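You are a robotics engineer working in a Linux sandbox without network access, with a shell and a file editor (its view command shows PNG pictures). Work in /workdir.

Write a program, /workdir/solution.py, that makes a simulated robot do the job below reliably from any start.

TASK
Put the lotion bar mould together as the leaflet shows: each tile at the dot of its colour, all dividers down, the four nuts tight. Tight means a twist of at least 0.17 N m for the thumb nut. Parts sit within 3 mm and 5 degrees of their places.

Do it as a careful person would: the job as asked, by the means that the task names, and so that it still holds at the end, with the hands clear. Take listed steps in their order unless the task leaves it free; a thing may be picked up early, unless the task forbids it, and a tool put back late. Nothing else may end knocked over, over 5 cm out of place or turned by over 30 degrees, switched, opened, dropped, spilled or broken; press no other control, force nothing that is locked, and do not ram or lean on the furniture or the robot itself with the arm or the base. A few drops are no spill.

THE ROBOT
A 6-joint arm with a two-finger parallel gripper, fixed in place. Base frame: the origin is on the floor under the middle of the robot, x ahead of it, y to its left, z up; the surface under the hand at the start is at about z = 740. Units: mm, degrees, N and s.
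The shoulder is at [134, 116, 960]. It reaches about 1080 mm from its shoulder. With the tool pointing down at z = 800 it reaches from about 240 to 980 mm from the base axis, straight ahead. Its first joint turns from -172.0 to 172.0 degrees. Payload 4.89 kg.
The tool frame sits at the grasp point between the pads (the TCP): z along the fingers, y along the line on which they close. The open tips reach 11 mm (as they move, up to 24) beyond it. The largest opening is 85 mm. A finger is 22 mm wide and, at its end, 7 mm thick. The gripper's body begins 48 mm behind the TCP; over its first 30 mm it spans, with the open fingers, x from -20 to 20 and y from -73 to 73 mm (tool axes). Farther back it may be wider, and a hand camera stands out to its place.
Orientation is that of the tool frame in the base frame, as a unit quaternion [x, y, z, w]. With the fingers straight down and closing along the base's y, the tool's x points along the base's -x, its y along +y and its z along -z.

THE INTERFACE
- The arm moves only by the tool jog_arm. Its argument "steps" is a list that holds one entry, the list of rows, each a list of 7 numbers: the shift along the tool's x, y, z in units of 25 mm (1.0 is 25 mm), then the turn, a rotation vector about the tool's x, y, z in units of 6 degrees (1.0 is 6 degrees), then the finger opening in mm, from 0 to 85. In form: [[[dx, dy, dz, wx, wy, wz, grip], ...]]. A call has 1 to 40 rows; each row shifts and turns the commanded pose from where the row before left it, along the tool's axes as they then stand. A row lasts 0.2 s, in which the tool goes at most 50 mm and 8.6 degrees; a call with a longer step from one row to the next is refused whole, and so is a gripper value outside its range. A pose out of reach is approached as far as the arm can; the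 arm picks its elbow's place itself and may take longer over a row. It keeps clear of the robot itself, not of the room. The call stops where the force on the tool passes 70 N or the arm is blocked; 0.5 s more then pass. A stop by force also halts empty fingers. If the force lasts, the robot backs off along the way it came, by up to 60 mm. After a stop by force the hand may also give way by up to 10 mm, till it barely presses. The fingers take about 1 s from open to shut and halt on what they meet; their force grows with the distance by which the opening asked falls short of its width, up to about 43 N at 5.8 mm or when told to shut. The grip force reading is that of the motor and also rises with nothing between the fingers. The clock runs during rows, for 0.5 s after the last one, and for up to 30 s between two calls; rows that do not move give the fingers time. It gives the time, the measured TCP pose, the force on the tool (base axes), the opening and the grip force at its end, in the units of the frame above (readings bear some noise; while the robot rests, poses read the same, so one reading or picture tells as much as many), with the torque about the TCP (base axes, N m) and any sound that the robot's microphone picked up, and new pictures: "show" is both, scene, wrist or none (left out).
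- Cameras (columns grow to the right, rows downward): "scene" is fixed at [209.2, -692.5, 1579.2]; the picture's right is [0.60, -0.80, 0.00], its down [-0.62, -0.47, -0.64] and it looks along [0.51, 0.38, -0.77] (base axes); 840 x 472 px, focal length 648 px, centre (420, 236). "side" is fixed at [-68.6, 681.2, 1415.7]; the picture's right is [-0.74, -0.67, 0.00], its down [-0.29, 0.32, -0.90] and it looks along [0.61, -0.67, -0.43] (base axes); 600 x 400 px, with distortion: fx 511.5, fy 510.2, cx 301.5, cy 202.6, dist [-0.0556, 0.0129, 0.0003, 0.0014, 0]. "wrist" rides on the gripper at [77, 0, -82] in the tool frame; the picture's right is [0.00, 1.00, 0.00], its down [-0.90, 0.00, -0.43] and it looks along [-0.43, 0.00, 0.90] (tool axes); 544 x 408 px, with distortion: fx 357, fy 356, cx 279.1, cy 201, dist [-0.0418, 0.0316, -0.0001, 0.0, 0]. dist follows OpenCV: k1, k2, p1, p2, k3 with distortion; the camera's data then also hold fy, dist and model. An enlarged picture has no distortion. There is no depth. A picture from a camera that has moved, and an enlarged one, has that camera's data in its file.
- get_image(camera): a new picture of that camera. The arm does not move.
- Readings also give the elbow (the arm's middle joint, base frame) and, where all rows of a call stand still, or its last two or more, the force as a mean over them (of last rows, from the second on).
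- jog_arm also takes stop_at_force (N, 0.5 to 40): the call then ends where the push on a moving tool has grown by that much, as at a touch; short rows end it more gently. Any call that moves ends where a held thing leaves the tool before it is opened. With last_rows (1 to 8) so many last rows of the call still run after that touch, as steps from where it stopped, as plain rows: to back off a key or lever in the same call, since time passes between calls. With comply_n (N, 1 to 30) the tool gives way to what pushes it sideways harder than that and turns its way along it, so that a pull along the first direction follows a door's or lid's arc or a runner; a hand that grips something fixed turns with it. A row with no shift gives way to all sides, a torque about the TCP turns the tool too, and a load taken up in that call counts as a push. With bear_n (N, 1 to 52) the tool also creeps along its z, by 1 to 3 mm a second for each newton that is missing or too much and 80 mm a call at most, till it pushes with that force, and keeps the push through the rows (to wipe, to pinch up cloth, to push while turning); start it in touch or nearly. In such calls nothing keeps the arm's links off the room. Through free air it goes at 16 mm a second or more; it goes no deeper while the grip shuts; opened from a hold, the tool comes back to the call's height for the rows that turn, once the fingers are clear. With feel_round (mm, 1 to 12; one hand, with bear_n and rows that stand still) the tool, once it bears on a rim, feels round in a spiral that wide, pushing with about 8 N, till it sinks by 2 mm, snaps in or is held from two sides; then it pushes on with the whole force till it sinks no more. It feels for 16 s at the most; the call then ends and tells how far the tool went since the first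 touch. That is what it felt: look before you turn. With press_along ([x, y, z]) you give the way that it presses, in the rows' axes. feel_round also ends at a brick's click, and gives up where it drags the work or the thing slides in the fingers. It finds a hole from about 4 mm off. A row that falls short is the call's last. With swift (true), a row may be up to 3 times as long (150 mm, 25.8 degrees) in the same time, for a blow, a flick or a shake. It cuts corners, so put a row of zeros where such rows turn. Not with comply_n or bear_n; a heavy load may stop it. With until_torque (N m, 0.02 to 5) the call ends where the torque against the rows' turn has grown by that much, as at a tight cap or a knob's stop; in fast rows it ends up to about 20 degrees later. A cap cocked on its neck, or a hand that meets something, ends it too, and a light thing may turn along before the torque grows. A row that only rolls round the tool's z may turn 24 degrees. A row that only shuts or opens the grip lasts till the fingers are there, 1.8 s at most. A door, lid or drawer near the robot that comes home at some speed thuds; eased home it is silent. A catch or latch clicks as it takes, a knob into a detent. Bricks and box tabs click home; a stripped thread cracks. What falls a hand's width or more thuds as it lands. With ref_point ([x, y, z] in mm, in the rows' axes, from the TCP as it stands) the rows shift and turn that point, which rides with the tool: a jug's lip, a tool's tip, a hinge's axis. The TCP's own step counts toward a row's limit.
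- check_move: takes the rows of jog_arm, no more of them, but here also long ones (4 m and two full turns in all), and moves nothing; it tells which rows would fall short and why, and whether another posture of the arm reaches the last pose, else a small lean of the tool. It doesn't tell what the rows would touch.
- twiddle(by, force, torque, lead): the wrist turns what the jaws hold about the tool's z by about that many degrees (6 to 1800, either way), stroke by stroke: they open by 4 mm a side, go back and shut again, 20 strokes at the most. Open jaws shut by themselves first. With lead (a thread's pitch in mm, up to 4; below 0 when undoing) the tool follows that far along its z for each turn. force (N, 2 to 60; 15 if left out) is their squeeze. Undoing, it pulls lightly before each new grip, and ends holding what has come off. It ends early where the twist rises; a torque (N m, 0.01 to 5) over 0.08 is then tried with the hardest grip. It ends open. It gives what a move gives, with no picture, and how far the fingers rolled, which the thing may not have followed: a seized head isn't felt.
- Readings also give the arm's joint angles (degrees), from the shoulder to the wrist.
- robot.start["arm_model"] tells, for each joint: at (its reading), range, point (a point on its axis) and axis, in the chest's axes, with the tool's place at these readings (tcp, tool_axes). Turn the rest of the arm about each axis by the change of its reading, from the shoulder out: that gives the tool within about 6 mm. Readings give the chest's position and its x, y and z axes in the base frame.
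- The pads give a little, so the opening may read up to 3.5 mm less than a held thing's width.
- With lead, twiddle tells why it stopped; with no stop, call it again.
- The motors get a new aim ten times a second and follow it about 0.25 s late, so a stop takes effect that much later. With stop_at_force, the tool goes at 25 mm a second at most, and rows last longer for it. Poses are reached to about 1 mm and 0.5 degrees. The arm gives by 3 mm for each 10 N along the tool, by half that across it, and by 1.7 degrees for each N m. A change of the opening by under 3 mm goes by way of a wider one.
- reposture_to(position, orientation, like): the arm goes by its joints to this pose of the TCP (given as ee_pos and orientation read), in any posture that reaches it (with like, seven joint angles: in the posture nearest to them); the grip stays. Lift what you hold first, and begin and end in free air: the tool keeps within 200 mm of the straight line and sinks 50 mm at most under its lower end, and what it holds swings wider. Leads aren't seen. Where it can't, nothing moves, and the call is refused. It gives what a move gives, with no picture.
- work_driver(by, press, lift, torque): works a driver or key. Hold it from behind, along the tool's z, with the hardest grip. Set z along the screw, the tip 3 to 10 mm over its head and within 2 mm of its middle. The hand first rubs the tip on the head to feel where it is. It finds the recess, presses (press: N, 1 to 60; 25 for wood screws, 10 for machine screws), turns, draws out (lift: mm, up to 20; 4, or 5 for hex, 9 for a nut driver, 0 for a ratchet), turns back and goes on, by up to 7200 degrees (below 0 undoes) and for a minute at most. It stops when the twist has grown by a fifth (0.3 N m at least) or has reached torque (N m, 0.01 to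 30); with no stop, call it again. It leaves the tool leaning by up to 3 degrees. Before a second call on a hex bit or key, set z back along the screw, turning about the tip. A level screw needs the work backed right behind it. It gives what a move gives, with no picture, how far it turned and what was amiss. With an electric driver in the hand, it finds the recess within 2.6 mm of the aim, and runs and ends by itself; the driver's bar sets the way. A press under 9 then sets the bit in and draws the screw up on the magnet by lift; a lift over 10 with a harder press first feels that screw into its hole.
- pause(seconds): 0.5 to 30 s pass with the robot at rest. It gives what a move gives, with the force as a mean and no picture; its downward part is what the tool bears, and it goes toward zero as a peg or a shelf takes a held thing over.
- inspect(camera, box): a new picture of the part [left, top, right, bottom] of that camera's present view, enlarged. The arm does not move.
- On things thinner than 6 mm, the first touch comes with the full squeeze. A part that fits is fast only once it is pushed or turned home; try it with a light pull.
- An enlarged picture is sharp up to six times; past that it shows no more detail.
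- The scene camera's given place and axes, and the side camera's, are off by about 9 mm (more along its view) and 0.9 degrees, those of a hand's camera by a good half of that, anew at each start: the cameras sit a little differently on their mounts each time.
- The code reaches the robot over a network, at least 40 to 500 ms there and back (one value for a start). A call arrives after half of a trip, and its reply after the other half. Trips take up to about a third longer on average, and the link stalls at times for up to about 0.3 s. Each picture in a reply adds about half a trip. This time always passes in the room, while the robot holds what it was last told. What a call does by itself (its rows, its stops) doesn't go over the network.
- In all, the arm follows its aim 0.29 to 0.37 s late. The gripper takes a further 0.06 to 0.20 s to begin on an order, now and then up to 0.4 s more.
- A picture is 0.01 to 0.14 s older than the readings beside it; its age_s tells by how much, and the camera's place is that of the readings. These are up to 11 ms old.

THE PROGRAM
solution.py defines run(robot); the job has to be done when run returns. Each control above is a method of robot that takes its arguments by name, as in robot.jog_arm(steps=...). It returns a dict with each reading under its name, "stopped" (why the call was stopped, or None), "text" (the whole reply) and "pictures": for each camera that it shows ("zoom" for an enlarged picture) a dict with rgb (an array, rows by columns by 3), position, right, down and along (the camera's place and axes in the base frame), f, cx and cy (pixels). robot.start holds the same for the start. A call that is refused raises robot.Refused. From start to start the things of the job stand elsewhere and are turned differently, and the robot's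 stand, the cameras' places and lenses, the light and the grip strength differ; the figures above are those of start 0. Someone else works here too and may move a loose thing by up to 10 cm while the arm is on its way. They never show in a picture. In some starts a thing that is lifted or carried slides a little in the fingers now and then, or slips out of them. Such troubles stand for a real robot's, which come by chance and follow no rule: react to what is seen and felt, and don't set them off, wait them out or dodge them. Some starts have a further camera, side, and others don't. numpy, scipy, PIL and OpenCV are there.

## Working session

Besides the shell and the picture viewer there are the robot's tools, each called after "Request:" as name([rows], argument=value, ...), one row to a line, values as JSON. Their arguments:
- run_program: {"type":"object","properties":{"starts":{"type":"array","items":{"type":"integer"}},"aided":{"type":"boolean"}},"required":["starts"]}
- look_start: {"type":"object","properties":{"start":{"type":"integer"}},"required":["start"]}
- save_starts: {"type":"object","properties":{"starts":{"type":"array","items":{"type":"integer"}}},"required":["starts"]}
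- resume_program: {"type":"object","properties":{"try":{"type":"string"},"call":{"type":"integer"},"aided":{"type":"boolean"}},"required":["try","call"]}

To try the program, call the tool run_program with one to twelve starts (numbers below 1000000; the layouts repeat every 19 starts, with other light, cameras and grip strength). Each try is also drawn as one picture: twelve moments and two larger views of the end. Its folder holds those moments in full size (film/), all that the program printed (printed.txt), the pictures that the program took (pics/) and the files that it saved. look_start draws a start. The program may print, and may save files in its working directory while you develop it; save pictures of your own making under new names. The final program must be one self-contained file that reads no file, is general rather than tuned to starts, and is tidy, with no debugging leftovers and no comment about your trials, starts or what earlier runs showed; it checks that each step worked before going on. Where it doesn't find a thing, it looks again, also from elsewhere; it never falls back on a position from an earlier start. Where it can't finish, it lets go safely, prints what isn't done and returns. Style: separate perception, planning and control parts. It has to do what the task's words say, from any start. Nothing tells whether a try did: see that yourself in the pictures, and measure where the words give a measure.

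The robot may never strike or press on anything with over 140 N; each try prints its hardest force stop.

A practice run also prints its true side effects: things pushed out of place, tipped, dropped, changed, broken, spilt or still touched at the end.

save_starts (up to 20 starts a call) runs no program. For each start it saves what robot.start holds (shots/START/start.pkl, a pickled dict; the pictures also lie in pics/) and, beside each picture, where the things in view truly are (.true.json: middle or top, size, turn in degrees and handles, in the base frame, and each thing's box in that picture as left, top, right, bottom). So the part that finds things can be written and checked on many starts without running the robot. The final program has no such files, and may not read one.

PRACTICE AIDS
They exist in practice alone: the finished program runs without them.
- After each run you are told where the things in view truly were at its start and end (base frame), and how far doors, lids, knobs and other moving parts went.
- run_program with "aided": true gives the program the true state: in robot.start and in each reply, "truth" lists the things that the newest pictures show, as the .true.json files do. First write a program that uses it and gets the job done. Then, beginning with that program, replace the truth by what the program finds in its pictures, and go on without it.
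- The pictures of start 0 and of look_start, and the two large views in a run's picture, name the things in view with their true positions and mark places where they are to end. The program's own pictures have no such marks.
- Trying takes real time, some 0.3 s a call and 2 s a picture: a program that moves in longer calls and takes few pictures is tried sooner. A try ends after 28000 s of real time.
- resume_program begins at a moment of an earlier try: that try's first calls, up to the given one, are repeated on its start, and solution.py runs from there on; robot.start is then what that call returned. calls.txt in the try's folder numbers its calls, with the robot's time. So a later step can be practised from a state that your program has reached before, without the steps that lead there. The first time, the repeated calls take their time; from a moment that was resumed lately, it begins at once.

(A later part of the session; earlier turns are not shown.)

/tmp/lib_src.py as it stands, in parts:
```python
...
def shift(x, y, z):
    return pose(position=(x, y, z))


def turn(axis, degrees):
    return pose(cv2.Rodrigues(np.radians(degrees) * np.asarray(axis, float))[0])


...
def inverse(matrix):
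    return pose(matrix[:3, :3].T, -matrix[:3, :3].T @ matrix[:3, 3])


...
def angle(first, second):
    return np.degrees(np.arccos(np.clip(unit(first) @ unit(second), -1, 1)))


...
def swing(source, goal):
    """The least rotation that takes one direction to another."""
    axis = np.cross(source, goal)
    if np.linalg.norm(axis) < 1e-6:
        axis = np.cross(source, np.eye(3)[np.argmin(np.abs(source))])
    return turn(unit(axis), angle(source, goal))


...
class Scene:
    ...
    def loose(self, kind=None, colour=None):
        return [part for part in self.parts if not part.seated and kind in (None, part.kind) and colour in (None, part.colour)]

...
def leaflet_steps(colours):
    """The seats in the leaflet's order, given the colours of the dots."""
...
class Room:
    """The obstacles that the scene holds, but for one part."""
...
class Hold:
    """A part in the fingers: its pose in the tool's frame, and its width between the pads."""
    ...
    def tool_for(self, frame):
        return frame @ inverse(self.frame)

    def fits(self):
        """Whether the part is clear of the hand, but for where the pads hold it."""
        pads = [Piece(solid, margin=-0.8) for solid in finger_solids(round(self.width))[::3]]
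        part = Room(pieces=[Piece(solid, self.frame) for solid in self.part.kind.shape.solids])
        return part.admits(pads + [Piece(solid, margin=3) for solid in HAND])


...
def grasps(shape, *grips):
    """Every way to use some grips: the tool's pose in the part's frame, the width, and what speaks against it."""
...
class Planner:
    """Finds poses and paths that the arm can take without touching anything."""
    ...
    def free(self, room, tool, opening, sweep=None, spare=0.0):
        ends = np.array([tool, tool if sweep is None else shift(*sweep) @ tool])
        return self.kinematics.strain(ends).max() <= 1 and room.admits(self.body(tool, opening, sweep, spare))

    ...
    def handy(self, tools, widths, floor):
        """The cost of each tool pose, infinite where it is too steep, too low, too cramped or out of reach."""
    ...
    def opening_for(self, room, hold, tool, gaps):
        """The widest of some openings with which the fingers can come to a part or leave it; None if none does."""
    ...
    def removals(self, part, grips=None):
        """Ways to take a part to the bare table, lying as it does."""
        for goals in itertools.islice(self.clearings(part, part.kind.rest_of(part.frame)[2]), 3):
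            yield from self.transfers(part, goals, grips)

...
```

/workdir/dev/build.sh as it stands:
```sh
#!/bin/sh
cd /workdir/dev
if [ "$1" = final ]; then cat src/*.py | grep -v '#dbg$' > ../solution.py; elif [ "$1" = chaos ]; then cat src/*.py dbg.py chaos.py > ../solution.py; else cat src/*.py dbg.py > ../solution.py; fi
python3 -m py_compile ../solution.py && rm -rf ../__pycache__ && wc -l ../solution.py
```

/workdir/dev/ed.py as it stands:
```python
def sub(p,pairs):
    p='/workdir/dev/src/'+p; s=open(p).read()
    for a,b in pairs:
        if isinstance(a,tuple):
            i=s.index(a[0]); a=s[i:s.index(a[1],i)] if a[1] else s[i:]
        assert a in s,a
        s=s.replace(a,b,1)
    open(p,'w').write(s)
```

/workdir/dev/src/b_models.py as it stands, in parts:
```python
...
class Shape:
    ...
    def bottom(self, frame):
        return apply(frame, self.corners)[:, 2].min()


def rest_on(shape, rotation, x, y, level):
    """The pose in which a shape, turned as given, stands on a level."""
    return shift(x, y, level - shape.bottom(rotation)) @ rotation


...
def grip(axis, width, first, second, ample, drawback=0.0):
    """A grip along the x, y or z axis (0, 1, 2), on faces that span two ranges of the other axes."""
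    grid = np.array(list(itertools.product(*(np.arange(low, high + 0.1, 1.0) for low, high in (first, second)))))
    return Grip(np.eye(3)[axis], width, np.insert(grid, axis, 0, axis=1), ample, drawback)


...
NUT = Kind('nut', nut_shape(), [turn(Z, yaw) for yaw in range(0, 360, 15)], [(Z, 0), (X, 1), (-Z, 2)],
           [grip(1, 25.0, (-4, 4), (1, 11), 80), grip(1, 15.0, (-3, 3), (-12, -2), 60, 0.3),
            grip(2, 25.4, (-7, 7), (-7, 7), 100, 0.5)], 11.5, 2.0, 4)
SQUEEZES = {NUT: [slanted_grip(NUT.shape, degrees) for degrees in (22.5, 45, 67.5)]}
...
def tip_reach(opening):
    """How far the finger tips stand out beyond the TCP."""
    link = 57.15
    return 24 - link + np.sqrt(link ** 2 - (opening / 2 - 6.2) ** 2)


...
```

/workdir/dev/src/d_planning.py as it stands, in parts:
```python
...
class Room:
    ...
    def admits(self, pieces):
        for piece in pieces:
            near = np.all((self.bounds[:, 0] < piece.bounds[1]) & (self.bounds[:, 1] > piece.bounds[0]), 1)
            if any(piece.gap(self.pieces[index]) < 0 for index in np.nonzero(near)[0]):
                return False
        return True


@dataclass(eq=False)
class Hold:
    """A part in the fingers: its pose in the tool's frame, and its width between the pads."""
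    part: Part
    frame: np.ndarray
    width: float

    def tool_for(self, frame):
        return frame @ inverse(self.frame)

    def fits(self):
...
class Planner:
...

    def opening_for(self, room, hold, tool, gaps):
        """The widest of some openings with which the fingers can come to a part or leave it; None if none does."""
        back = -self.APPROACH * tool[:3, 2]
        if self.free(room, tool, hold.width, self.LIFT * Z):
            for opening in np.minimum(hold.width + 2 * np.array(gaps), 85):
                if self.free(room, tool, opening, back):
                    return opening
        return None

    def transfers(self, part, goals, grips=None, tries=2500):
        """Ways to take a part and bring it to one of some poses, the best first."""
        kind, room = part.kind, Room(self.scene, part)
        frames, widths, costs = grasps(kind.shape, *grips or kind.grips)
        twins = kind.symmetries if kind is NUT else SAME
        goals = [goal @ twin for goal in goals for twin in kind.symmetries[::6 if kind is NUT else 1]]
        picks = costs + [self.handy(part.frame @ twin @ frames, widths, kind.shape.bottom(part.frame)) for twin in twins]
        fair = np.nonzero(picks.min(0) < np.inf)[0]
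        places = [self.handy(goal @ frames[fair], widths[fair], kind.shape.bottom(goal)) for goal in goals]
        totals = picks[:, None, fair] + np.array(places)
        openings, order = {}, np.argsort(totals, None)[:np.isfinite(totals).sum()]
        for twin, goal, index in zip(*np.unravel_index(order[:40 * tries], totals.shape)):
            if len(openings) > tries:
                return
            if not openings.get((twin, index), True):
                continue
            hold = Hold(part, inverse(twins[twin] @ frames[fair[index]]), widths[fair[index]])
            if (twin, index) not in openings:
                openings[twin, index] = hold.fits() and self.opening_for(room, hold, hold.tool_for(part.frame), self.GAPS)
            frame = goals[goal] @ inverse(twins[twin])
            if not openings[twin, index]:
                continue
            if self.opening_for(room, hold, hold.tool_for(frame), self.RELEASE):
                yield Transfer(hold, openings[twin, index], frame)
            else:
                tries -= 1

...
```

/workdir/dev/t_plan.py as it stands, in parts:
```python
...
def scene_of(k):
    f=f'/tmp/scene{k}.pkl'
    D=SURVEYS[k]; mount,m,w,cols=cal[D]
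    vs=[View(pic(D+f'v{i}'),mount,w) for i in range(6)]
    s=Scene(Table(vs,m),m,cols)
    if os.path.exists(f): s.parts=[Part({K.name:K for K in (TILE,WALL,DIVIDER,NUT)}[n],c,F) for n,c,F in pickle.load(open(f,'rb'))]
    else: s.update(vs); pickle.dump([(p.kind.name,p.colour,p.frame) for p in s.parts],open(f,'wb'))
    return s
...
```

```bash
cd /workdir/dev; cat t_w.py; echo ------; cat t_det.py; echo -----; cat t_sur.py; echo -----; cat rs.py; echo ----; cat t_dry.py; echo; echo ----; cat t_plan.py; echo ----; cat lib.py
```

```text
from rs import *
import lib
lib.log=print; lib.VERBOSE=True
for d,a,b in (('016_start3','p078','p079'),('016_start3','p082','p083'),('016_start3','p086','p087'),('016_start16','p071','p072'),('016_start16','p075','p076'),('016_start16','p086','p087'),('016_start16','p090','p091')):
    s=scene_at(d,b); V=views_at(d,a,b)
    c=V[1].on_level(V[1].centre,760)
    w=min(s.loose(WALL),key=lambda p:np.linalg.norm(p.place[:2]-c[:2]))
    print(d,a,'prior y',w.frame[:3,1])
    f=s.identify(V,'brown',w.place,w); print('  -> y',f.frame[:3,1],f.sureness)
    for fr in (f.frame,f.frame@turn(Z,180)):
        print('    twin',[round(fit_edges(vv,WALL.shape,'brown',fr,[1,1,1,1,1,1],(),(1.0,.6,.4))[1],2) for vv in (V,V[:1],V[1:])])
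------
from lib import *
import lib,time
L=[]; lib.log=lambda *a:L.append(a)
cal=pickle.load(open('cal.pkl','rb'))
ims=[]
for k in (map(int,sys.argv[1:]) if len(sys.argv)>1 else range(19)):
    D=SURVEYS[k]; mount,m,w,cols=cal[D]; t0=time.time(); L.clear()
    vs=[View(pic(D+f'v{i}'),mount,w) for i in range(6)]
    s=Scene(Table(vs,m),m,cols); s.update(vs)
    tr=json.load(open(D+'truth.json')); off=m[:3,3]-[*tr[0]['centre'][:2],748]
    cnt={K.name:sum(p.kind is K for p in s.parts) for K in (TILE,WALL,DIVIDER,NUT)}
    bad=[]; worst=0
    for t in tr[1:]:
        c=[p for p in s.parts if p.kind.name in t['name']]
        if not c: continue
        p=min(c,key=lambda p:np.linalg.norm(p.place-off-t['centre'])); e=np.linalg.norm(p.place-off-t['centre']); r=p.kind.rest_of(p.frame); worst=max(worst,e)
        if e>3 or abs(angle(p.frame[:3,2],Z)-t['tilt'])>5 and abs(180-angle(p.frame[:3,2],Z)-t['tilt'])>5: bad.append((t['name'],t['centre'],t['tilt'],(p.place-off).round(),round(r[0]),r[1]))
    S=[l[-1][-1] if l[-1] else 0 for l in L if l[0]=="found"]; acc=[x for x in S if x>0.25]; rej=[x for x in S if x<=0.25]
    print(k,list(cnt.values()),'worst %.1f'%worst,'acc min',min(acc),'rej',len(rej),max(rej+[0]),'%.0fs'%(time.time()-t0),[(p.kind.name,p.kind.rest_of(p.frame)[1]) for p in s.parts if p.kind.rest_of(p.frame)[1] and p.kind is not TILE],bad,flush=True)
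    if len(sys.argv)>1:
        for l in L: print('   ',*l)
        ims+=[label(overlay(v,[(p.kind.shape,p.colour,p.frame) for p in s.parts]),'',600) for v in vs]
if ims: mont(ims,'/tmp/m1.png',3,600)
-----
from rs import *
import lib,time
L=[]; lib.log=lambda *a:L.append(a)
for d in sys.argv[1:]:
    d='/workdir/runs/'+d; names=sorted(glob.glob(d+'/p[0-9]*.json'))
    vs,m,cols=survey_of(d); L.clear(); t0=time.time()
    s=Scene(Table(vs,m),m,cols); s.update(vs)
    S=[(l[1],l[-1][-1] if l[-1] else 0) for l in L if l[0]=="found"]
    print(d[-11:],[sum(p.kind is K for p in s.parts) for K in (TILE,WALL,DIVIDER,NUT)],'nuts',[round(p.sureness,2) for p in s.parts if p.kind is NUT],'low',[x for x in S if x[1]<0.5],'%.0fs'%(time.time()-t0),flush=True)
-----
"""rebuild the scene of a run at a picture"""
from vh import *
KINDS={k.name:k for k in (TILE,WALL,DIVIDER,NUT)}
def survey_of(d):
    names=sorted(glob.glob(d+'/p[0-9]*.json'))
    first=next(i for i,n in enumerate(names) if 'mould' in json.load(open(n)))
    j=json.load(open(names[first+8]))
    views=[View(pic(n[:-5]),np.array(j['mount']),j['white'],85) for n in names[first-6:first]]
    return views,np.array(j['mould']),j['colours']
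_T={}
def scene_at(d,p):
    d='/workdir/runs/'+d
    if d not in _T:
        views,mould,colours=survey_of(d); _T[d]=Table(views,mould)
    j=json.load(open(d+'/'+p+'.json'))
    s=Scene(_T[d],np.array(j['mould']),j['colours']); s.racks=[np.array(r) for r in j['racks']]
    s.parts=[Part(KINDS[k],c,np.array(f),se) for k,c,f,se in j['parts']]
    return s
def views_at(d,*ps): return [load('/workdir/runs/'+d+'/'+p)[1] for p in ps]
----
from t_plan import *
for k in map(int,sys.argv[1:]):
    s=scene_of(k); P=Planner(kin,s); cur=shift(520,-200,1130)@downward(0,10); out=[]; t0=time.time()
    for p in s.parts:
        if p.kind in (TILE,DIVIDER):
            p.frame=rest_on(p.kind.shape,turn(Z,heading(np.cross(p.frame[:3,1],Z))),*p.place[:2],s.level(p.place))
            if p.kind is DIVIDER: s.racks.append(p.frame.copy())
    for seat in leaflet_steps(s.colours):
        c=[p for p in s.parts if p.kind is seat.kind and p.colour==seat.colour and not p.seated]
        if not c: out.append('MISSING'); continue
        p=c[0]; G=s.mould@seat.frame@shift(0,0,6.4*(seat.kind is NUT))
        for n in range(4):
            t=time.time()
            try: looks=P.stereo(p.place,330 if p.kind is WALL else 230)
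            except Trouble: out.append('NOLOOK'); looks=[]
            tr=next(P.transfers(p,[G]),None); direct=tr is not None
            tr=tr or next(P.detours(p,G,p.kind.rest_of(p.frame)[1]),None)
            if not tr: out.append('NOPLAN '+seat.name); break
            A=tr.hold.tool_for(p.frame); B=tr.hold.tool_for(tr.goal); rs=[]
            for T in looks+[A@shift(0,0,-50)]:
                r=next(P.routes(cur,T,85 if T is not A else tr.opening),None); rs.append(r and (len(r)-3,int(r[1][-1][2,3]))); cur=T
            r=next(P.routes(shift(0,0,30)@A,shift(0,0,seat.kind.entry+18)@B,tr.hold.width,tr.hold),None); rs.append(r and (len(r)-3,int(r[1][-1][2,3]))); cur=B@shift(0,0,-50)
            H=inverse(tr.hold.frame)@shift(0,0,tip_reach(tr.hold.width))
            if k==int(sys.argv[1]) or not direct or None in rs or angle(A[:3,2],-Z)>10 or any(x[0] for x in rs): out.append(f'{seat.name} {direct} w{tr.hold.width} o{tr.opening} tip{H[:3,3].round(1)} lean {angle(A[:3,2],-Z):.0f} {angle(B[:3,2],-Z):.0f} J7 {kin.solve(np.array([A,B]))[0][:,5].round()} {rs} {tr.goal[:3,3].round()} {time.time()-t:.1f}s')
            p.frame=tr.goal
            if direct: p.seated=True; break
    print('==',k,'%.0fs'%(time.time()-t0)); print('\n'.join(out),flush=True)

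----
from lib import *
import lib,time
lib.log=lambda *a:None
cal=pickle.load(open('cal.pkl','rb'))
st=pickle.load(open('/workdir/shots/0/start.pkl','rb')); kin=Kinematics(st)
def scene_of(k):
    f=f'/tmp/scene{k}.pkl'
    D=SURVEYS[k]; mount,m,w,cols=cal[D]
    vs=[View(pic(D+f'v{i}'),mount,w) for i in range(6)]
    s=Scene(Table(vs,m),m,cols)
    if os.path.exists(f): s.parts=[Part({K.name:K for K in (TILE,WALL,DIVIDER,NUT)}[n],c,F) for n,c,F in pickle.load(open(f,'rb'))]
    else: s.update(vs); pickle.dump([(p.kind.name,p.colour,p.frame) for p in s.parts],open(f,'wb'))
    return s
if __name__=='__main__':
    T=lambda p,q:pose(Rotation.from_quat(q).as_matrix(),p)
    print(kin.solve(np.array([T(st['ee_pos'],st['orientation']),T([721.2,-138.6,825.3],[0.166,0.986,0.005,0.001]),T([722.3,-138.4,826.8],[0.996,0.088,-0.002,0.0])])))
    for K in (TILE,WALL,DIVIDER,NUT):
        t=time.time(); print(K.name,len(grasps(K)[0]),time.time()-t)
----
import glob, json, os, sys, pickle
_src=''.join(open(f).read() for f in sorted(glob.glob('/workdir/dev/src/*.py')))
open('/tmp/lib_src.py','w').write(_src)
exec(compile(_src,'/tmp/lib_src.py','exec'))
np.set_printoptions(precision=2,suppress=True,linewidth=170,legacy='1.25'); VERBOSE=bool(os.environ.get('V'))
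def pic(path):
    j=json.load(open(path+'.json')); j['rgb']=cv2.imread(path+'.png')[:,:,::-1].copy(); return j
SURVEYS=sorted(glob.glob('/workdir/runs/00[67]_start*/'),key=lambda d:int(d.split('start')[1][:-1]))
from mont import mont
def overlay(view,items,reach=0.4,up=2,crop=None,gam=0.7):
    im=(255*np.clip(view.rgb[:,:,::-1],0,1)**gam).astype(np.uint8); im=cv2.resize(im,None,fx=up,fy=up,interpolation=cv2.INTER_CUBIC)
    allp=[]
    for it in items:
        shape,colour,frame=it[:3]; scr=list(it[3]) if len(it)>3 else []
        idx,out=visible_edges(view,shape,frame,[view.fingers()]+scr)
        if len(idx)<3: continue
        px,n,sc,off,st=edge_offsets(view,shape,frame,idx,out,colour,reach); allp.append(px)
        for p,nn,s,o,w in zip(px,n,sc,off,st):
            q=((p+0.5)*up-0.5); ok=w>0.3 and abs(o)<np.hypot(0.15*s,0.5)*2
            cv2.circle(im,tuple((q*16).astype(int)),16,(0,255,0) if ok else (0,0,255),-1,cv2.LINE_AA,4)
    if crop and allp:
        P=np.vstack(allp)*up; c=(P.min(0)+P.max(0))/2; h=max((np.ptp(P,axis=0)/[4,3]).max()*0.5*crop,20)
        im=cv2.getRectSubPix(im,(int(8*h),int(6*h)),tuple(map(float,c)))
    return im
def label(im,t,w=500):
    im=cv2.resize(im,(w,int(w*.75)),interpolation=cv2.INTER_AREA); cv2.putText(im,t,(3,14),0,0.45,(0,255,255),1); return im
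```

```bash
cd /workdir/dev; export OMP_NUM_THREADS=1; (python3 t_w.py 2>&1 | grep -E "prior|->|stamp|Error|Trace" > /tmp/o1.txt; python3 t_sur.py $(ls ../runs | grep -E '^01[56]_') > /tmp/o3.txt 2>&1 ) & python3 t_det.py > /tmp/o2.txt 2>&1; wait; cat /tmp/o1.txt | grep -v stamp; cat /tmp/o2.txt /tmp/o3.txt
```

```text
Still running in the background as job /tmp/bash_jobs.1000/34292c3b2e12 (pid 6739).
```

```bash
cat /tmp/o1.txt | grep -v stamp; cat /tmp/o2.txt /tmp/o3.txt
```

```text
016_start3 p078 prior y [ 0.  0. -1.]
  -> y [-0. -0. -1.] 0.744733364536144
016_start3 p082 prior y [ 0. -0. -1.]
  -> y [ 0.  0. -1.] 0.7246195127840052
016_start3 p086 prior y [-0.86 -0.5  -0.  ]
  -> y [-0.87 -0.49 -0.  ] 0.835849183701623
016_start16 p071 prior y [-0.01 -0.    1.  ]
  -> y [-0.01 -0.    1.  ] 0.7776812257093972
016_start16 p075 prior y [ 0.86 -0.5   0.  ]
  -> y [ 0.88 -0.48  0.  ] 0.7536796573076499
016_start16 p086 prior y [-0.  0. -1.]
  -> y [-0.  0. -1.] 0.7349805341989291
016_start16 p090 prior y [-0.87  0.5   0.  ]
  -> y [-0.88  0.48 -0.  ] 0.7458720732906349
0 [5, 2, 6, 4] worst 1.0 acc min 0.65 rej 0 0 48s [] []
1 [5, 2, 6, 4] worst 1.0 acc min 0.65 rej 1 0.0 47s [] []
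2 [5, 2, 6, 4] worst 4.9 acc min 0.54 rej 0 0 35s [] [('divider plate', [698.0, -535.0, 772.0], 0, array([ 699., -536.,  769.]), 0, 0), ('divider plate', [698.0, -573.0, 772.0], 0, array([ 700., -575.,  768.]), 1, 0)]
3 [5, 2, 6, 4] worst 1.6 acc min 0.69 rej 0 0 37s [] []
4 [5, 2, 6, 4] worst 3.3 acc min 0.55 rej 1 0.02 36s [] [('divider plate', [697.0, -641.0, 772.0], 0, array([ 696., -640.,  775.]), 1, 0), ('divider plate', [696.0, -679.0, 772.0], 0, array([ 695., -678.,  775.]), 1, 0)]
5 [5, 2, 6, 4] worst 1.2 acc min 0.62 rej 0 0 35s [('wall', 2)] []
6 [5, 2, 6, 4] worst 7.2 acc min 0.61 rej 0 0 35s [] [('divider plate', [794.0, -525.0, 772.0], 0, array([ 792., -525.,  779.]), 1, 0), ('divider plate', [793.0, -563.0, 772.0], 0, array([ 792., -562.,  778.]), 1, 0), ('divider plate', [792.0, -601.0, 772.0], 0, array([ 792., -600.,  777.]), 1, 0)]
7 [5, 2, 6, 4] worst 6.6 acc min 0.51 rej 0 0 35s [] [('grooved wall', [623.0, 8.0, 765.0], 0, array([630.,   8., 765.]), 0, 0)]
8 [5, 2, 6, 4] worst 15.4 acc min 0.48 rej 0 0 41s [] [('grooved wall', [620.0, 98.0, 765.0], 0, array([626.,  98., 765.]), 0, 0), ('grooved wall', [757.0, 170.0, 765.0], 4, array([742., 172., 767.]), 4, 0)]
9 [5, 2, 6, 4] worst 5.6 acc min 0.42 rej 0 0 41s [] [('divider plate', [682.0, -534.0, 772.0], 0, array([ 685., -534.,  767.]), 1, 0), ('divider plate', [679.0, -572.0, 772.0], 0, array([ 682., -573.,  768.]), 0, 0)]
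10 [5, 2, 6, 4] worst 1.4 acc min 0.63 rej 0 0 42s [] []
11 [5, 2, 6, 4] worst 1.7 acc min 0.43 rej 1 0.1 41s [] []
12 [5, 2, 6, 4] worst 1.4 acc min 0.61 rej 1 0.23 42s [] []
13 [5, 2, 6, 4] worst 1.3 acc min 0.65 rej 0 0 35s [] []
14 [5, 2, 6, 4] worst 1.2 acc min 0.65 rej 0 0 33s [('nut', 2)] []
015_start40 [5, 2, 6, 4] nuts [0.65, 0.67, 0.67, 0.56] low [('brown', 0.19), ('brown', 0.18)] 55s
015_start41 [5, 2, 6, 4] nuts [0.61, 0.59, 0.53, 0.67] low [] 40s
015_start42 [5, 2, 6, 4] nuts [0.72, 0.71, 0.72, 0.55] low [('white', 0.02)] 37s
015_start43 [5, 2, 6, 4] nuts [0.66, 0.71, 0.56, 0.57] low [] 38s
015_start44 [5, 2, 6, 4] nuts [0.69, 0.64, 0.66, 0.75] low [] 35s
015_start46 [5, 2, 6, 4] nuts [0.66, 0.63, 0.57, 0.56] low [('brown', 0.36), ('white', 0.0)] 38s
015_start50 [5, 2, 6, 4] nuts [0.69, 0.68, 0.65, 0.69] low [] 40s
015_start52 [5, 2, 6, 4] nuts [0.76, 0.67, 0.63, 0.67] low [('white', 0.0)] 42s
015_start53 [5, 2, 6, 4] nuts [0.67, 0.72, 0.74, 0.68] low [('brown', 0.44)] 42s
015_start54 [5, 2, 6, 4] nuts [0.58, 0.73, 0.66, 0.72] low [('brown', 0.42)] 43s
015_start55 [5, 2, 6, 4] nuts [0.7, 0.72, 0.66, 0.7] low [] 40s
015_start56 [5, 2, 6, 4] nuts [0.73, 0.69, 0.7, 0.69] low [('brown', 0.16)] 41s
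/016_start1 [5, 2, 6, 4] nuts [0.7, 0.65, 0.69, 0.69] low [] 32s
016_start10 [5, 2, 6, 4] nuts [0.69, 0.77, 0.63, 0.6] low [('brown', 0.47), ('white', 0.0)] 38s
```

```bash
cd /workdir/dev; export OMP_NUM_THREADS=1; cat > t_cell2.py <<'E'
from t_plan import *
import collections
K=NUT
s=scene_of(3); P=Planner(kin,s)
seats=leaflet_steps(s.colours); n=14
for seat in seats[:n]:
    p=s.loose(seat.kind,seat.colour)[0]; p.frame=s.mould@seat.frame; p.seated=True
seat=seats[n]; p=s.loose(K,seat.colour)[0]; G=s.mould@seat.frame@shift(0,0,6.4); room=Room(s,p)
up=K.rests[int(sys.argv[1])][0]
p.frame=s.mould@rest_on(K.shape,turn(Z,float(sys.argv[2]))@swing(up,Z),0,0,10.6)
frames,widths,costs=grasps(K.shape,*K.grips)
print(len(frames))
t0=time.time()
picks=costs+[P.handy(p.frame@tw@frames,widths,K.shape.bottom(p.frame)) for tw in K.symmetries]
print(np.isfinite(picks).sum(),time.time()-t0)
order=np.argsort(picks,None)[:np.isfinite(picks).sum()]
c=0
for rank,(tw,i) in enumerate(zip(*np.unravel_index(order,picks.shape))):
    hold=Hold(p,inverse(K.symmetries[tw]@frames[i]),widths[i]); T=hold.tool_for(p.frame)
    if P.free(room,T,hold.width):
        o=P.opening_for(room,hold,T,P.GAPS); c+=1
        print(rank,round(picks[tw,i],2),hold.width,hold.fits(),o,(inverse(s.mould)@T@shift(0,0,tip_reach(hold.width)))[:3,3].round(1),round(angle(T[:3,2],-Z)),time.time()-t0)
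        if c>12: break
    if time.time()-t0>60: print('gave up at',rank); break
E
python3 t_cell2.py 0 0; python3 t_cell2.py 1 173
```

```text
15800
39330 0.4776625633239746
28 0.03 25.0 True None [ 0.  -0.  26.3] 0 0.7301898002624512
29 0.03 25.0 True None [-0.  -0.  26.3] 0 0.7707459926605225
50 0.03 25.0 True None [ 0.  -0.  25.3] 0 1.0077762603759766
51 0.03 25.0 True None [-0.  -0.  25.3] 0 1.0606622695922852
80 0.04 25.0 True None [-0.  -0.  24.3] 0 1.2538580894470215
81 0.04 25.0 True None [ 0.  -0.  24.3] 0 1.303581714630127
86 0.04 25.0 True None [ 0.   0.  26.3] 0 1.3994219303131104
87 0.04 25.0 True None [ 0.   0.  26.3] 0 1.4619388580322266
116 0.04 25.0 True None [-0.  -0.  23.3] 0 1.6464481353759766
117 0.04 25.0 True None [ 0.  -0.  23.3] 0 1.7048799991607666
124 0.04 25.0 True None [ 0.   0.  25.3] 0 1.7960762977600098
125 0.04 25.0 True None [ 0.   0.  25.3] 0 1.8500111103057861
158 0.04 25.0 True None [ 0.  -0.  22.3] 0 2.1967544555664062
15800
24634 0.7533078193664551
gave up at 9782
```

```bash
cd /workdir/dev; export OMP_NUM_THREADS=1; cat > /tmp/e.py <<'E'
from ed import sub
sub('src/b_models.py',[("grip(2, 25.4, (-7, 7), (-7, 7), 100, 0.5)","grip(2, 25.4, (-8, 8), (-8, 8), 150, 0.5)")])
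sub('src/d_planning.py',[
("""                return False
        return True

""","""                return False
        return True

    def blocks(self, points, margin):
        \"\"\"For each row of points, whether one of them comes too near to an obstacle.\"\"\"
        blocked = np.zeros(points.shape[:-1], bool)
        low, high = (bound(points, (0, 1), initial=start) for bound, start in ((np.min, np.inf), (np.max, -np.inf)))
        for index in np.nonzero(np.all((self.bounds[:, 0] < high) & (self.bounds[:, 1] > low), 1))[0]:
            piece = self.pieces[index]
            reaches = (piece.corners @ piece.normals.T).max(0) + piece.margin + margin
            blocked |= (points @ piece.normals.T < reaches).all(-1)
        return blocked.any(-1)

"""),
("""    def opening_for(self""","""    def cramped(self, room, tools, widths):
        \"\"\"A quick test that finds most of the tool poses in which the fingers have no room beside a part.\"\"\"
        openings = np.minimum(widths + 2 * self.GAPS[-1], 85)[:, None]
        x, side, y, z = np.array([(x, side, y, z) for x in (-11, 0, 11) for side in (-1, 1)
                                  for y, z in ((0, 0), (7, 0), (13.5, 6), (13.5, 22), (13.5, 38))]).T
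        points = np.stack(np.broadcast_arrays(x, side * (openings / 2 + y), tip_reach(openings) - z), -1)
        return room.blocks(points @ tools[:, :3, :3].swapaxes(1, 2) + tools[:, None, :3, 3], 0.9)

    def opening_for(self"""),
("""        fair = np.nonzero(picks.min(0) < np.inf)[0]
""","""        for twin, row in zip(twins, picks):
            fair = np.nonzero(row < np.inf)[0]
            row[fair[self.cramped(room, part.frame @ twin @ frames[fair], widths[fair])]] = np.inf
        fair = np.nonzero(picks.min(0) < np.inf)[0]
"""),
])
E
PYTHONPATH=. python3 /tmp/e.py; (timeout 500 python3 t_cell.py 1 8 > /tmp/o1.txt 2>&1 &  timeout 500 python3 t_cell.py 2 8 > /tmp/o2.txt 2>&1; wait); cat /tmp/o1.txt /tmp/o2.txt; tail -n 12 /tmp/o3.txt
```

```text
8 [0. 0. 1.] [-11.  78.] 112 NOPLAN ['drag [ 8. -5.]', 'drag [3. 1.]'] 308s
18 [1. 0. 0.] [   8. -111.] 119 ok ['drag [ -0. -40.]', 'w25.0 o43.0 lean 45>45'] 101s
2 [-0. -0. -1.] [ -3. 109.] 94 ok ['w15.0 o19.0 lean 45>45', 'w25.0 o43.0 lean 47>45'] 9s
15 [0. 0. 1.] [  10. -114.] 36 LONG ['squeeze lean 22', 'squeeze lean 22', 'squeeze lean 22', 'squeeze lean 22', 'squeeze lean 22', 'squeeze lean 22'] 282s
5 [1. 0. 0.] [ -5. 111.] 141 ok ['drag [ 0. 40.]', 'w25.0 o43.0 lean 45>45'] 99s
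18 [5, 2, 6, 4] worst 14.6 acc min 0.49 rej 0 0 45s [] [('pink stamp tile', [609.0, -611.0, 752.0], 12, array([ 612., -613.,  747.]), 5, 0), ('grooved wall', [620.0, 0.0, 765.0], 0, array([635.,   1., 765.]), 0, 0)]
/016_start1 [5, 2, 6, 4] nuts [0.7, 0.65, 0.69, 0.69] low [] 32s
016_start10 [5, 2, 6, 4] nuts [0.69, 0.77, 0.63, 0.6] low [('brown', 0.47), ('white', 0.0)] 38s
016_start14 [5, 2, 6, 4] nuts [0.77, 0.68, 0.63, 0.68] low [] 37s
016_start16 [5, 2, 6, 4] nuts [0.68, 0.72, 0.66, 0.67] low [('brown', 0.38), ('brown', 0.0), ('white', 0.22)] 59s
/016_start2 [5, 2, 6, 4] nuts [0.71, 0.62, 0.63, 0.64] low [] 61s
/016_start3 [5, 2, 6, 4] nuts [0.67, 0.62, 0.62, 0.73] low [] 40s
/016_start4 [5, 2, 6, 4] nuts [0.71, 0.64, 0.69, 0.53] low [('brown', 0.32), ('white', 0.0)] 55s
/016_start5 [5, 2, 6, 4] nuts [0.67, 0.74, 0.7, 0.64] low [] 59s
/016_start6 [5, 2, 6, 4] nuts [0.64, 0.73, 0.69, 0.78] low [] 53s
/016_start7 [5, 2, 6, 4] nuts [0.65, 0.67, 0.76, 0.68] low [('white', 0.46)] 46s
/016_start8 [5, 2, 6, 4] nuts [0.71, 0.7, 0.62, 0.59] low [('brown', 0.39), ('white', 0.0)] 66s
/016_start9 [5, 2, 6, 4] nuts [0.67, 0.66, 0.66, 0.6] low [('brown', 0.33), ('brown', 0.0), ('brown', 0.0), ('white', 0.4)] 82sTraceback (most recent call last):
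  File "/tmp/e.py", line 2, in <module>
    sub('src/b_models.py',[("grip(2, 25.4, (-7, 7), (-7, 7), 100, 0.5)","grip(2, 25.4, (-8, 8), (-8, 8), 150, 0.5)")])
    ~~~^^^^^^^^^^^^^^^^^^^^^^^^^^^^^^^^^^^^^^^^^^^^^^^^^^^^^^^^^^^^^^^^^^^^^^^^^^^^^^^^^^^^^^^^^^^^^^^^^^^^^^^^^^^^^^^
  File "/workdir/dev/ed.py", line 2, in sub
    p='/workdir/dev/src/'+p; s=open(p).read()
                               ~~~~^^^
FileNotFoundError: [Errno 2] No such file or directory: '/workdir/dev/src/src/b_models.py'
```

```bash
cd /workdir/dev; export OMP_NUM_THREADS=1; sed -i "s#sub('src/#sub('#" /tmp/e.py; PYTHONPATH=. python3 /tmp/e.py && (timeout 300 python3 t_cell.py 1 8 > /tmp/o1.txt 2>&1 &  timeout 300 python3 t_cell.py 2 8 > /tmp/o4.txt 2>&1; wait); cat /tmp/o1.txt /tmp/o4.txt
```

```text
8 [0. 0. 1.] [-11.  78.] 112 NOPLAN ['drag [ 8. -5.]', 'drag [3. 1.]'] 23s
18 [1. 0. 0.] [   8. -111.] 119 ok ['drag [ -0. -40.]', 'w25.0 o43.0 lean 45>45'] 12s
2 [-0. -0. -1.] [ -3. 109.] 94 ok ['w15.0 o19.0 lean 45>45', 'w25.0 o43.0 lean 47>45'] 6s
2 [1. 0. 0.] [-7. 74.] 173 NOPLAN ['drag [ 9. -0.]'] 19s
5 [0. 0. 1.] [-11. 115.] 6 ok ['w25.0 o32.0 lean 15>15'] 4s
5 [1. 0. 0.] [ -8. -71.] 3 ok ['drag [ 5. -3.]', 'w25.4 o32.4 lean 0>0', 'w25.0 o43.0 lean 45>45'] 20s
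11 [-0. -0. -1.] [ 10. -73.] 103 ok ['drag [-9.  0.]', 'w15.0 o33.0 lean 0>0', 'w15.0 o33.0 lean 45>45', 'w25.0 o43.0 lean 45>45'] 22s
6 [1. 0. 0.] [  -1. -113.] 3 ok ['squeeze lean 35', 'w15.0 o19.0 lean 30>0', 'w25.0 o29.0 lean 52>45'] 10s
Counter({'ok': 6, 'NOPLAN': 2})
15 [0. 0. 1.] [  10. -114.] 36 LONG ['squeeze lean 22', 'squeeze lean 22', 'squeeze lean 22', 'squeeze lean 22', 'squeeze lean 22', 'squeeze lean 22'] 57s
5 [1. 0. 0.] [ -5. 111.] 141 ok ['drag [ 0. 40.]', 'w25.0 o43.0 lean 45>45'] 15s
17 [-0. -0. -1.] [  6. -77.] 38 ok ['w15.0 o22.0 lean 0>0', 'w15.0 o33.0 lean 45>45', 'w25.0 o43.0 lean 45>45'] 16s
8 [1. 0. 0.] [11. -0.] 69 NOPLAN ['squeeze lean 30'] 15s
11 [0. 0. 1.] [  1. -39.] 36 ok ['w25.0 o29.0 lean 0>0'] 1s
9 [1. 0. 0.] [  -3. -113.] 62 LONG ['squeeze lean 29', 'squeeze lean 45', 'squeeze lean 29', 'squeeze lean 30', 'squeeze lean 29', 'squeeze lean 30'] 30s
14 [-0. -0. -1.] [  3. -77.] 7 ok ['w15.0 o27.0 lean 0>0', 'w15.0 o33.0 lean 45>45', 'w25.0 o29.0 lean 52>45'] 14s
16 [1. 0. 0.] [   4. -111.] 167 ok ['drag [ -0. -40.]', 'w25.0 o43.0 lean 0>0', 'w25.0 o43.0 lean 47>45'] 23s
Counter({'ok': 5, 'LONG': 2, 'NOPLAN': 1})
```

```bash
cd /workdir/dev; export OMP_NUM_THREADS=1; cat > t_cell2.py <<'E'
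from t_plan import *
import collections
K=NUT
s=scene_of(8); P=Planner(kin,s)
seats=leaflet_steps(s.colours); n=14
for seat in seats[:n]:
    p=s.loose(seat.kind,seat.colour)[0]; p.frame=s.mould@seat.frame; p.seated=True
seat=seats[n]; p=s.loose(K,seat.colour)[0]; G=s.mould@seat.frame@shift(0,0,6.4); room=Room(s,p)
for r,yaw,x,y in ((0,0,0,0),(0,112,0,0),(0,112,1,1),(0,112,3,0),(0,112,0,2),(1,173,0,0),(1,0,2,0),(1,10,0,1),(1,90,0,0)):
    up=K.rests[r][0]
    p.frame=s.mould@rest_on(K.shape,turn(Z,yaw)@swing(up,Z),x,74+y,10.6)
    t0=time.time()
    tr=next(P.removals(p),None)
    T=tr and tr.hold.tool_for(p.frame)
    print(r,yaw,x,y,tr and (tr.hold.width,tr.opening,(inverse(s.mould)@T@shift(0,0,tip_reach(tr.hold.width)))[:3,3].round(1),round(angle(T[:3,2],-Z))),round(time.time()-t0,1))
E
python3 t_cell2.py
```

```text
0 0 0 0 (25.0, 37.0, array([-0. , 74. , 27.3]), 0) 2.5
0 112 0 0 (25.0, 32.0, array([-0. , 74. , 28.3]), 0) 1.6
0 112 1 1 None 5.0
0 112 3 0 (25.0, 29.0, array([ 3. , 74. , 28.3]), 0) 1.5
0 112 0 2 None 4.9
1 173 0 0 (25.4, 32.4, array([-0. , 74. , 28.1]), 0) 1.0
1 0 2 0 (25.4, 32.4, array([ 2. , 74. , 28.1]), 0) 1.1
1 10 0 1 None 3.6
1 90 0 0 None 5.3
```

```bash
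cd /workdir/dev; export OMP_NUM_THREADS=1; (timeout 500 python3 t_dry.py 0 7 12 > /tmp/o1.txt 2>&1 &  timeout 500 python3 t_dry.py 14 5 18 > /tmp/o4.txt 2>&1; wait); cut -c1-200 /tmp/o1.txt /tmp/o4.txt; ./build.sh final; python3 lint.py | head -30; cat dbg.py
```

```text
== 0 15s
blue tile True w54.0 o72.0 tip[-0. -0. -2.] lean 0 0 J7 [34. 51.] [(0, 883), (0, 888), (0, 822), (0, 842)] [ 682. -323.  753.] 1.2s
purple tile True w54.0 o72.0 tip[-0. -0. -2.] lean 0 0 J7 [40. 54.] [(0, 870), (0, 884), (0, 822), (0, 842)] [ 682. -286.  753.] 0.5s
green tile True w54.0 o72.0 tip[-0. -0. -2.] lean 0 0 J7 [43. 57.] [(0, 870), (0, 884), (0, 822), (0, 842)] [ 682. -249.  753.] 0.5s
pink tile True w54.0 o72.0 tip[-0. -0. -2.] lean 0 0 J7 [40. 59.] [(0, 883), (0, 888), (0, 822), (0, 842)] [ 682. -212.  753.] 0.5s
yellow tile True w54.0 o72.0 tip[-0. -0. -2.] lean 0 0 J7 [37. 62.] [(0, 870), (0, 884), (0, 822), (0, 842)] [ 682. -175.  753.] 0.5s
far wall True w20.0 o38.0 tip[-0.  0.  1.] lean 0 0 J7 [ -10. -122.] [(0, 946), (0, 994), (0, 840), (0, 868)] [ 720. -249.  764.] 1.6s
near wall True w20.0 o38.0 tip[-0.  0.  1.] lean 0 0 J7 [-15.  55.] [(0, 946), (0, 994), (0, 840), (0, 868)] [ 644. -249.  764.] 0.5s
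divider 1 True w5.0 o23.0 tip[-0.4  0.   1.6] lean 15 15 J7 [-48. -43.] [(0, 888), (0, 901), (0, 845), (0, 874)] [ 682. -341.  771.] 1.3s
divider 2 True w5.0 o23.0 tip[-0.  0.  1.] lean 0 0 J7 [-43. -37.] [(0, 901), (0, 906), (0, 847), (0, 875)] [ 682. -304.  771.] 0.5s
divider 3 True w5.0 o23.0 tip[-0.  0.  1.] lean 0 0 J7 [-39. -35.] [(0, 901), (0, 906), (0, 847), (0, 875)] [ 682. -267.  771.] 0.4s
divider 4 True w5.0 o23.0 tip[-0.  0.  1.] lean 0 0 J7 [-41. -32.] [(0, 901), (0, 906), (0, 847), (0, 875)] [ 682. -230.  771.] 0.5s
divider 5 True w5.0 o23.0 tip[-1.   0.   1.7] lean 30 30 J7 [-51. -33.] [(0, 888), (0, 901), (0, 837), (0, 872)] [ 682. -193.  771.] 0.4s
divider 6 True w5.0 o23.0 tip[-0.4  0.   1.6] lean 15 15 J7 [-49. -29.] [(0, 888), (0, 901), (0, 845), (0, 874)] [ 682. -156.  771.] 0.5s
nut 1 True w25.0 o43.0 tip[-0.  0.  3.] lean 0 0 J7 [ -0. -43.] [(0, 877), (0, 891), (0, 838), (2, 842)] [ 643. -358.  800.] 2.1s
nut 2 True w25.0 o43.0 tip[-0.  0.  3.] lean 0 0 J7 [ -3. -39.] [(0, 877), (0, 891), (0, 838), (2, 842)] [ 721. -358.  800.] 1.7s
nut 3 True w25.0 o43.0 tip[-0.  0.  3.] lean 0 0 J7 [ -3. -23.] [(0, 877), (0, 891), (0, 838), (0, 855)] [ 721. -140.  800.] 1.1s
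nut 4 True w25.0 o43.0 tip[-0.  0.  3.] lean 0 0 J7 [  1. -27.] [(0, 882), (0, 887), (0, 829), (0, 855)] [ 643. -140.  800.] 1.2s
== 7 8s
nut 1 True w25.0 o43.0 tip[-0. -0.  3.] lean 0 0 J7 [-3. 44.] [(0, 868), (0, 882), (0, 829), (2, 857)] [ 544. -306.  800.] 0.9s
== 12 9s
far wall True w20.0 o38.0 tip[0. 0. 1.] lean 0 0 J7 [-79.  58.] [(0, 937), (0, 985), (0, 831), (2, 859)] [ 620. -199.  764.] 0.8s
nut 1 True w25.0 o43.0 tip[-0.  0.  3.] lean 0 0 J7 [ 2. 44.] [(0, 877), (0, 891), (0, 838), (2, 818)] [ 543. -307.  800.] 1.1s
== 14 21s
blue tile True w54.0 o72.0 tip[-0. -0. -2.] lean 0 0 J7 [38. 52.] [(0, 883), (0, 888), (0, 822), (0, 842)] [ 682. -322.  753.] 1.3s
purple tile True w54.0 o72.0 tip[-0. -0. -2.] lean 0 0 J7 [46. 54.] [(0, 870), (0, 884), (0, 822), (0, 842)] [ 682. -285.  753.] 0.4s
green tile True w54.0 o72.0 tip[-0. -0. -2.] lean 0 0 J7 [48. 57.] [(0, 870), (0, 884), (0, 822), (0, 842)] [ 682. -248.  753.] 0.5s
pink tile True w54.0 o58.0 tip[ 6.  0. -3.] lean 0 0 J7 [44. 60.] [(0, 883), (0, 883), (0, 821), (0, 841)] [ 682. -211.  753.] 0.5s
yellow tile True w54.0 o72.0 tip[-0. -0. -2.] lean 0 0 J7 [42. 62.] [(0, 870), (0, 884), (0, 822), (0, 842)] [ 682. -174.  753.] 0.5s
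far wall True w20.0 o38.0 tip[-0.  0.  1.] lean 0 0 J7 [ -15. -122.] [(0, 946), (0, 994), (0, 840), (0, 868)] [ 720. -248.  764.] 1.5s
near wall True w20.0 o38.0 tip[0.1 0.  0.3] lean 15 15 J7 [122.  49.] [(0, 968), (0, 968), (0, 827), (2, 857)] [ 644. -248.  764.] 0.6s
divider 1 True w5.0 o23.0 tip[6. 0. 1.] lean 0 0 J7 [-40. -40.] [(0, 901), (0, 901), (0, 847), (0, 875)] [ 682. -341.  771.] 1.3s
divider 2 True w5.0 o23.0 tip[0. 0. 1.] lean 0 0 J7 [-37. -37.] [(0, 901), (0, 906), (0, 847), (0, 875)] [ 682. -304.  771.] 0.4s
divider 3 True w5.0 o23.0 tip[-0.4  0.   1.6] lean 15 15 J7 [-43. -37.] [(0, 888), (0, 901), (0, 845), (0, 874)] [ 682. -267.  771.] 0.4s
divider 4 True w5.0 o23.0 tip[0. 0. 1.] lean 0 0 J7 [-35. -32.] [(0, 901), (0, 906), (0, 847), (0, 875)] [ 682. -230.  771.] 0.5s
divider 5 True w5.0 o23.0 tip[1.  0.  1.7] lean 30 30 J7 [-47. -32.] [(0, 888), (0, 901), (0, 837), (0, 872)] [ 682. -193.  771.] 0.5s
divider 6 True w5.0 o23.0 tip[-0.4  0.   1.6] lean 15 15 J7 [-45. -28.] [(0, 888), (0, 901), (0, 845), (0, 874)] [ 682. -156.  771.] 0.4s
nut 1 True w25.0 o43.0 tip[-0.  0.  3.] lean 0 0 J7 [  0. -43.] [(0, 877), (0, 891), (0, 838), (2, 842)] [ 643. -357.  800.] 2.5s
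nut 2 True w25.0 o43.0 tip[-0.  0.  3.] lean 0 0 J7 [ -3. -39.] [(0, 877), (0, 891), (0, 838), (2, 842)] [ 721. -357.  800.] 1.5s
nut 3 False w15.0 o33.0 tip[-2.4  0.  -6.1] lean 45 45 J7 [ 5. -4.] [(0, 868), (0, 882), (0, 811), (0, 844)] [ 482. -168.  752.] 4.6s
nut 3 True w25.0 o29.0 tip[ 5.3  3.  -2.4] lean 52 45 J7 [ -18. -100.] [(0, 868), (0, 882), (0, 802), (0, 850)] [ 721. -139.  800.] 2.5s
nut 4 True w25.0 o43.0 tip[-0.  0.  3.] lean 0 0 J7 [ -3. -26.] [(0, 877), (0, 891), (0, 838), (0, 855)] [ 643. -139.  800.] 1.1s
== 5 20s
far wall False w32.5 o44.5 tip[ 0. -3.  0.] lean 0 0 J7 [71. 42.] [(0, 930), (0, 979), (0, 820), (0, 848)] [ 382. -158.  750.] 3.7s
far wall False w32.5 o50.5 tip[-0.5  0.5 -0. ] lean 45 45 J7 [ 19. 138.] [(0, 930), (0, 979), (0, 802), (0, 938)] [ 422. -158.  860.] 1.1s
far wall True w20.0 o38.0 tip[-5.1  0.   5.1] lean 45 45 J7 [   8. -146.] [(2, 992), (0, 1089), (0, 917), (0, 928)] [ 620. -198.  764.] 2.4s
nut 1 True w25.0 o43.0 tip[-0. -0.  3.] lean 0 0 J7 [-6. 44.] [(0, 868), (0, 882), (0, 829), (2, 857)] [ 543. -307.  800.] 1.5s
nut 2 True w25.0 o43.0 tip[-0.  0.  3.] lean 0 0 J7 [  2. -41.] [(0, 877), (0, 891), (0, 838), (2, 842)] [ 621. -307.  800.] 1.7s
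== 18 14s
pink tile False w30.6 o42.6 tip[ 0.  6. -2.] lean 0 0 J7 [61. 16.] [(0, 861), (0, 875), (0, 816), (0, 813)] [ 422. -159.  745.] 2.5s
nut 1 True w25.0 o43.0 tip[-0.  0.  3.] lean 0 0 J7 [ 5. 44.] [(0, 877), (0, 891), (0, 838), (2, 842)] [ 543. -308.  800.] 1.2s
2069 ../solution.py
unused local angles lathe
unused local xs genexpr
unused local y genexpr
unused local xs genexpr
unused local groove genexpr
unused local links finger_solids
unused local colour dot_pixels
unused local expected dot_pixels
unused local mount misfit
unused local dots misfit
unused local spread edge_offsets
unused local pixels fit_edges
unused local cells share
unused local sides leaflet
unused local levels recognise
unused local seated wanted
unused local far move_mould
unused local height routes
unused local shape clearings
unused local room clearings
unused local piece neighbours
unused local top drags
unused local square drags
unused local x survey_views
unused local y survey_views
unused local yaw survey_views
unused local pitch survey_views
unused local kinds assemble
unused local attempt persist
unused top ['run']


import json, pickle, time, traceback
np.set_printoptions(precision=2, suppress=True, linewidth=250, legacy='1.25')
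_N = [0]
def log(*a):
    with open('log.txt', 'a') as f: print(*a, file=f)
def keep(picture, scout):
    _N[0] += 1; name = 'p%03d' % _N[0]
    cv2.imwrite(name + '.png', np.ascontiguousarray(picture['rgb'][:, :, ::-1]))
    d = {k: (v.tolist() if hasattr(v, 'tolist') else v) for k, v in picture.items() if k != 'rgb'}
    s = scout.scene
    d.update(w=scout.arm.width, mount=scout.mount.tolist(), white=list(map(float, scout.white)))
    if s: d.update(mould=s.mould.tolist(), colours=s.colours, racks=[r.tolist() for r in s.racks], parts=[(p.kind.name, p.colour, p.frame.tolist(), bool(p.seated)) for p in s.parts])
    d['truth'] = _T[0]
    json.dump(d, open(name + '.json', 'w')); log('   ', name, 'bias', scout.arm.bias.round(2))
_run = run
def run(robot):
    t = time.time()
    try: _run(robot)
    except Exception: log(traceback.format_exc()); print(traceback.format_exc()[-700:])
    log('wall time', round(time.time() - t), 'cpu', round(time.process_time()))
VERBOSE = False
_T = [None]
_call = Arm.call
def call(self, name, **a):
    r = _call(self, name, **a)
    if name == 'inspect': _T[0] = json.loads(json.dumps(r.get('truth'), default=lambda o: o.tolist()))
    return r
Arm.call = call
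```

```bash
cd /workdir/dev; ./build.sh; rm -rf src_017; cp -r src src_017
```

```text
2122 ../solution.py
```

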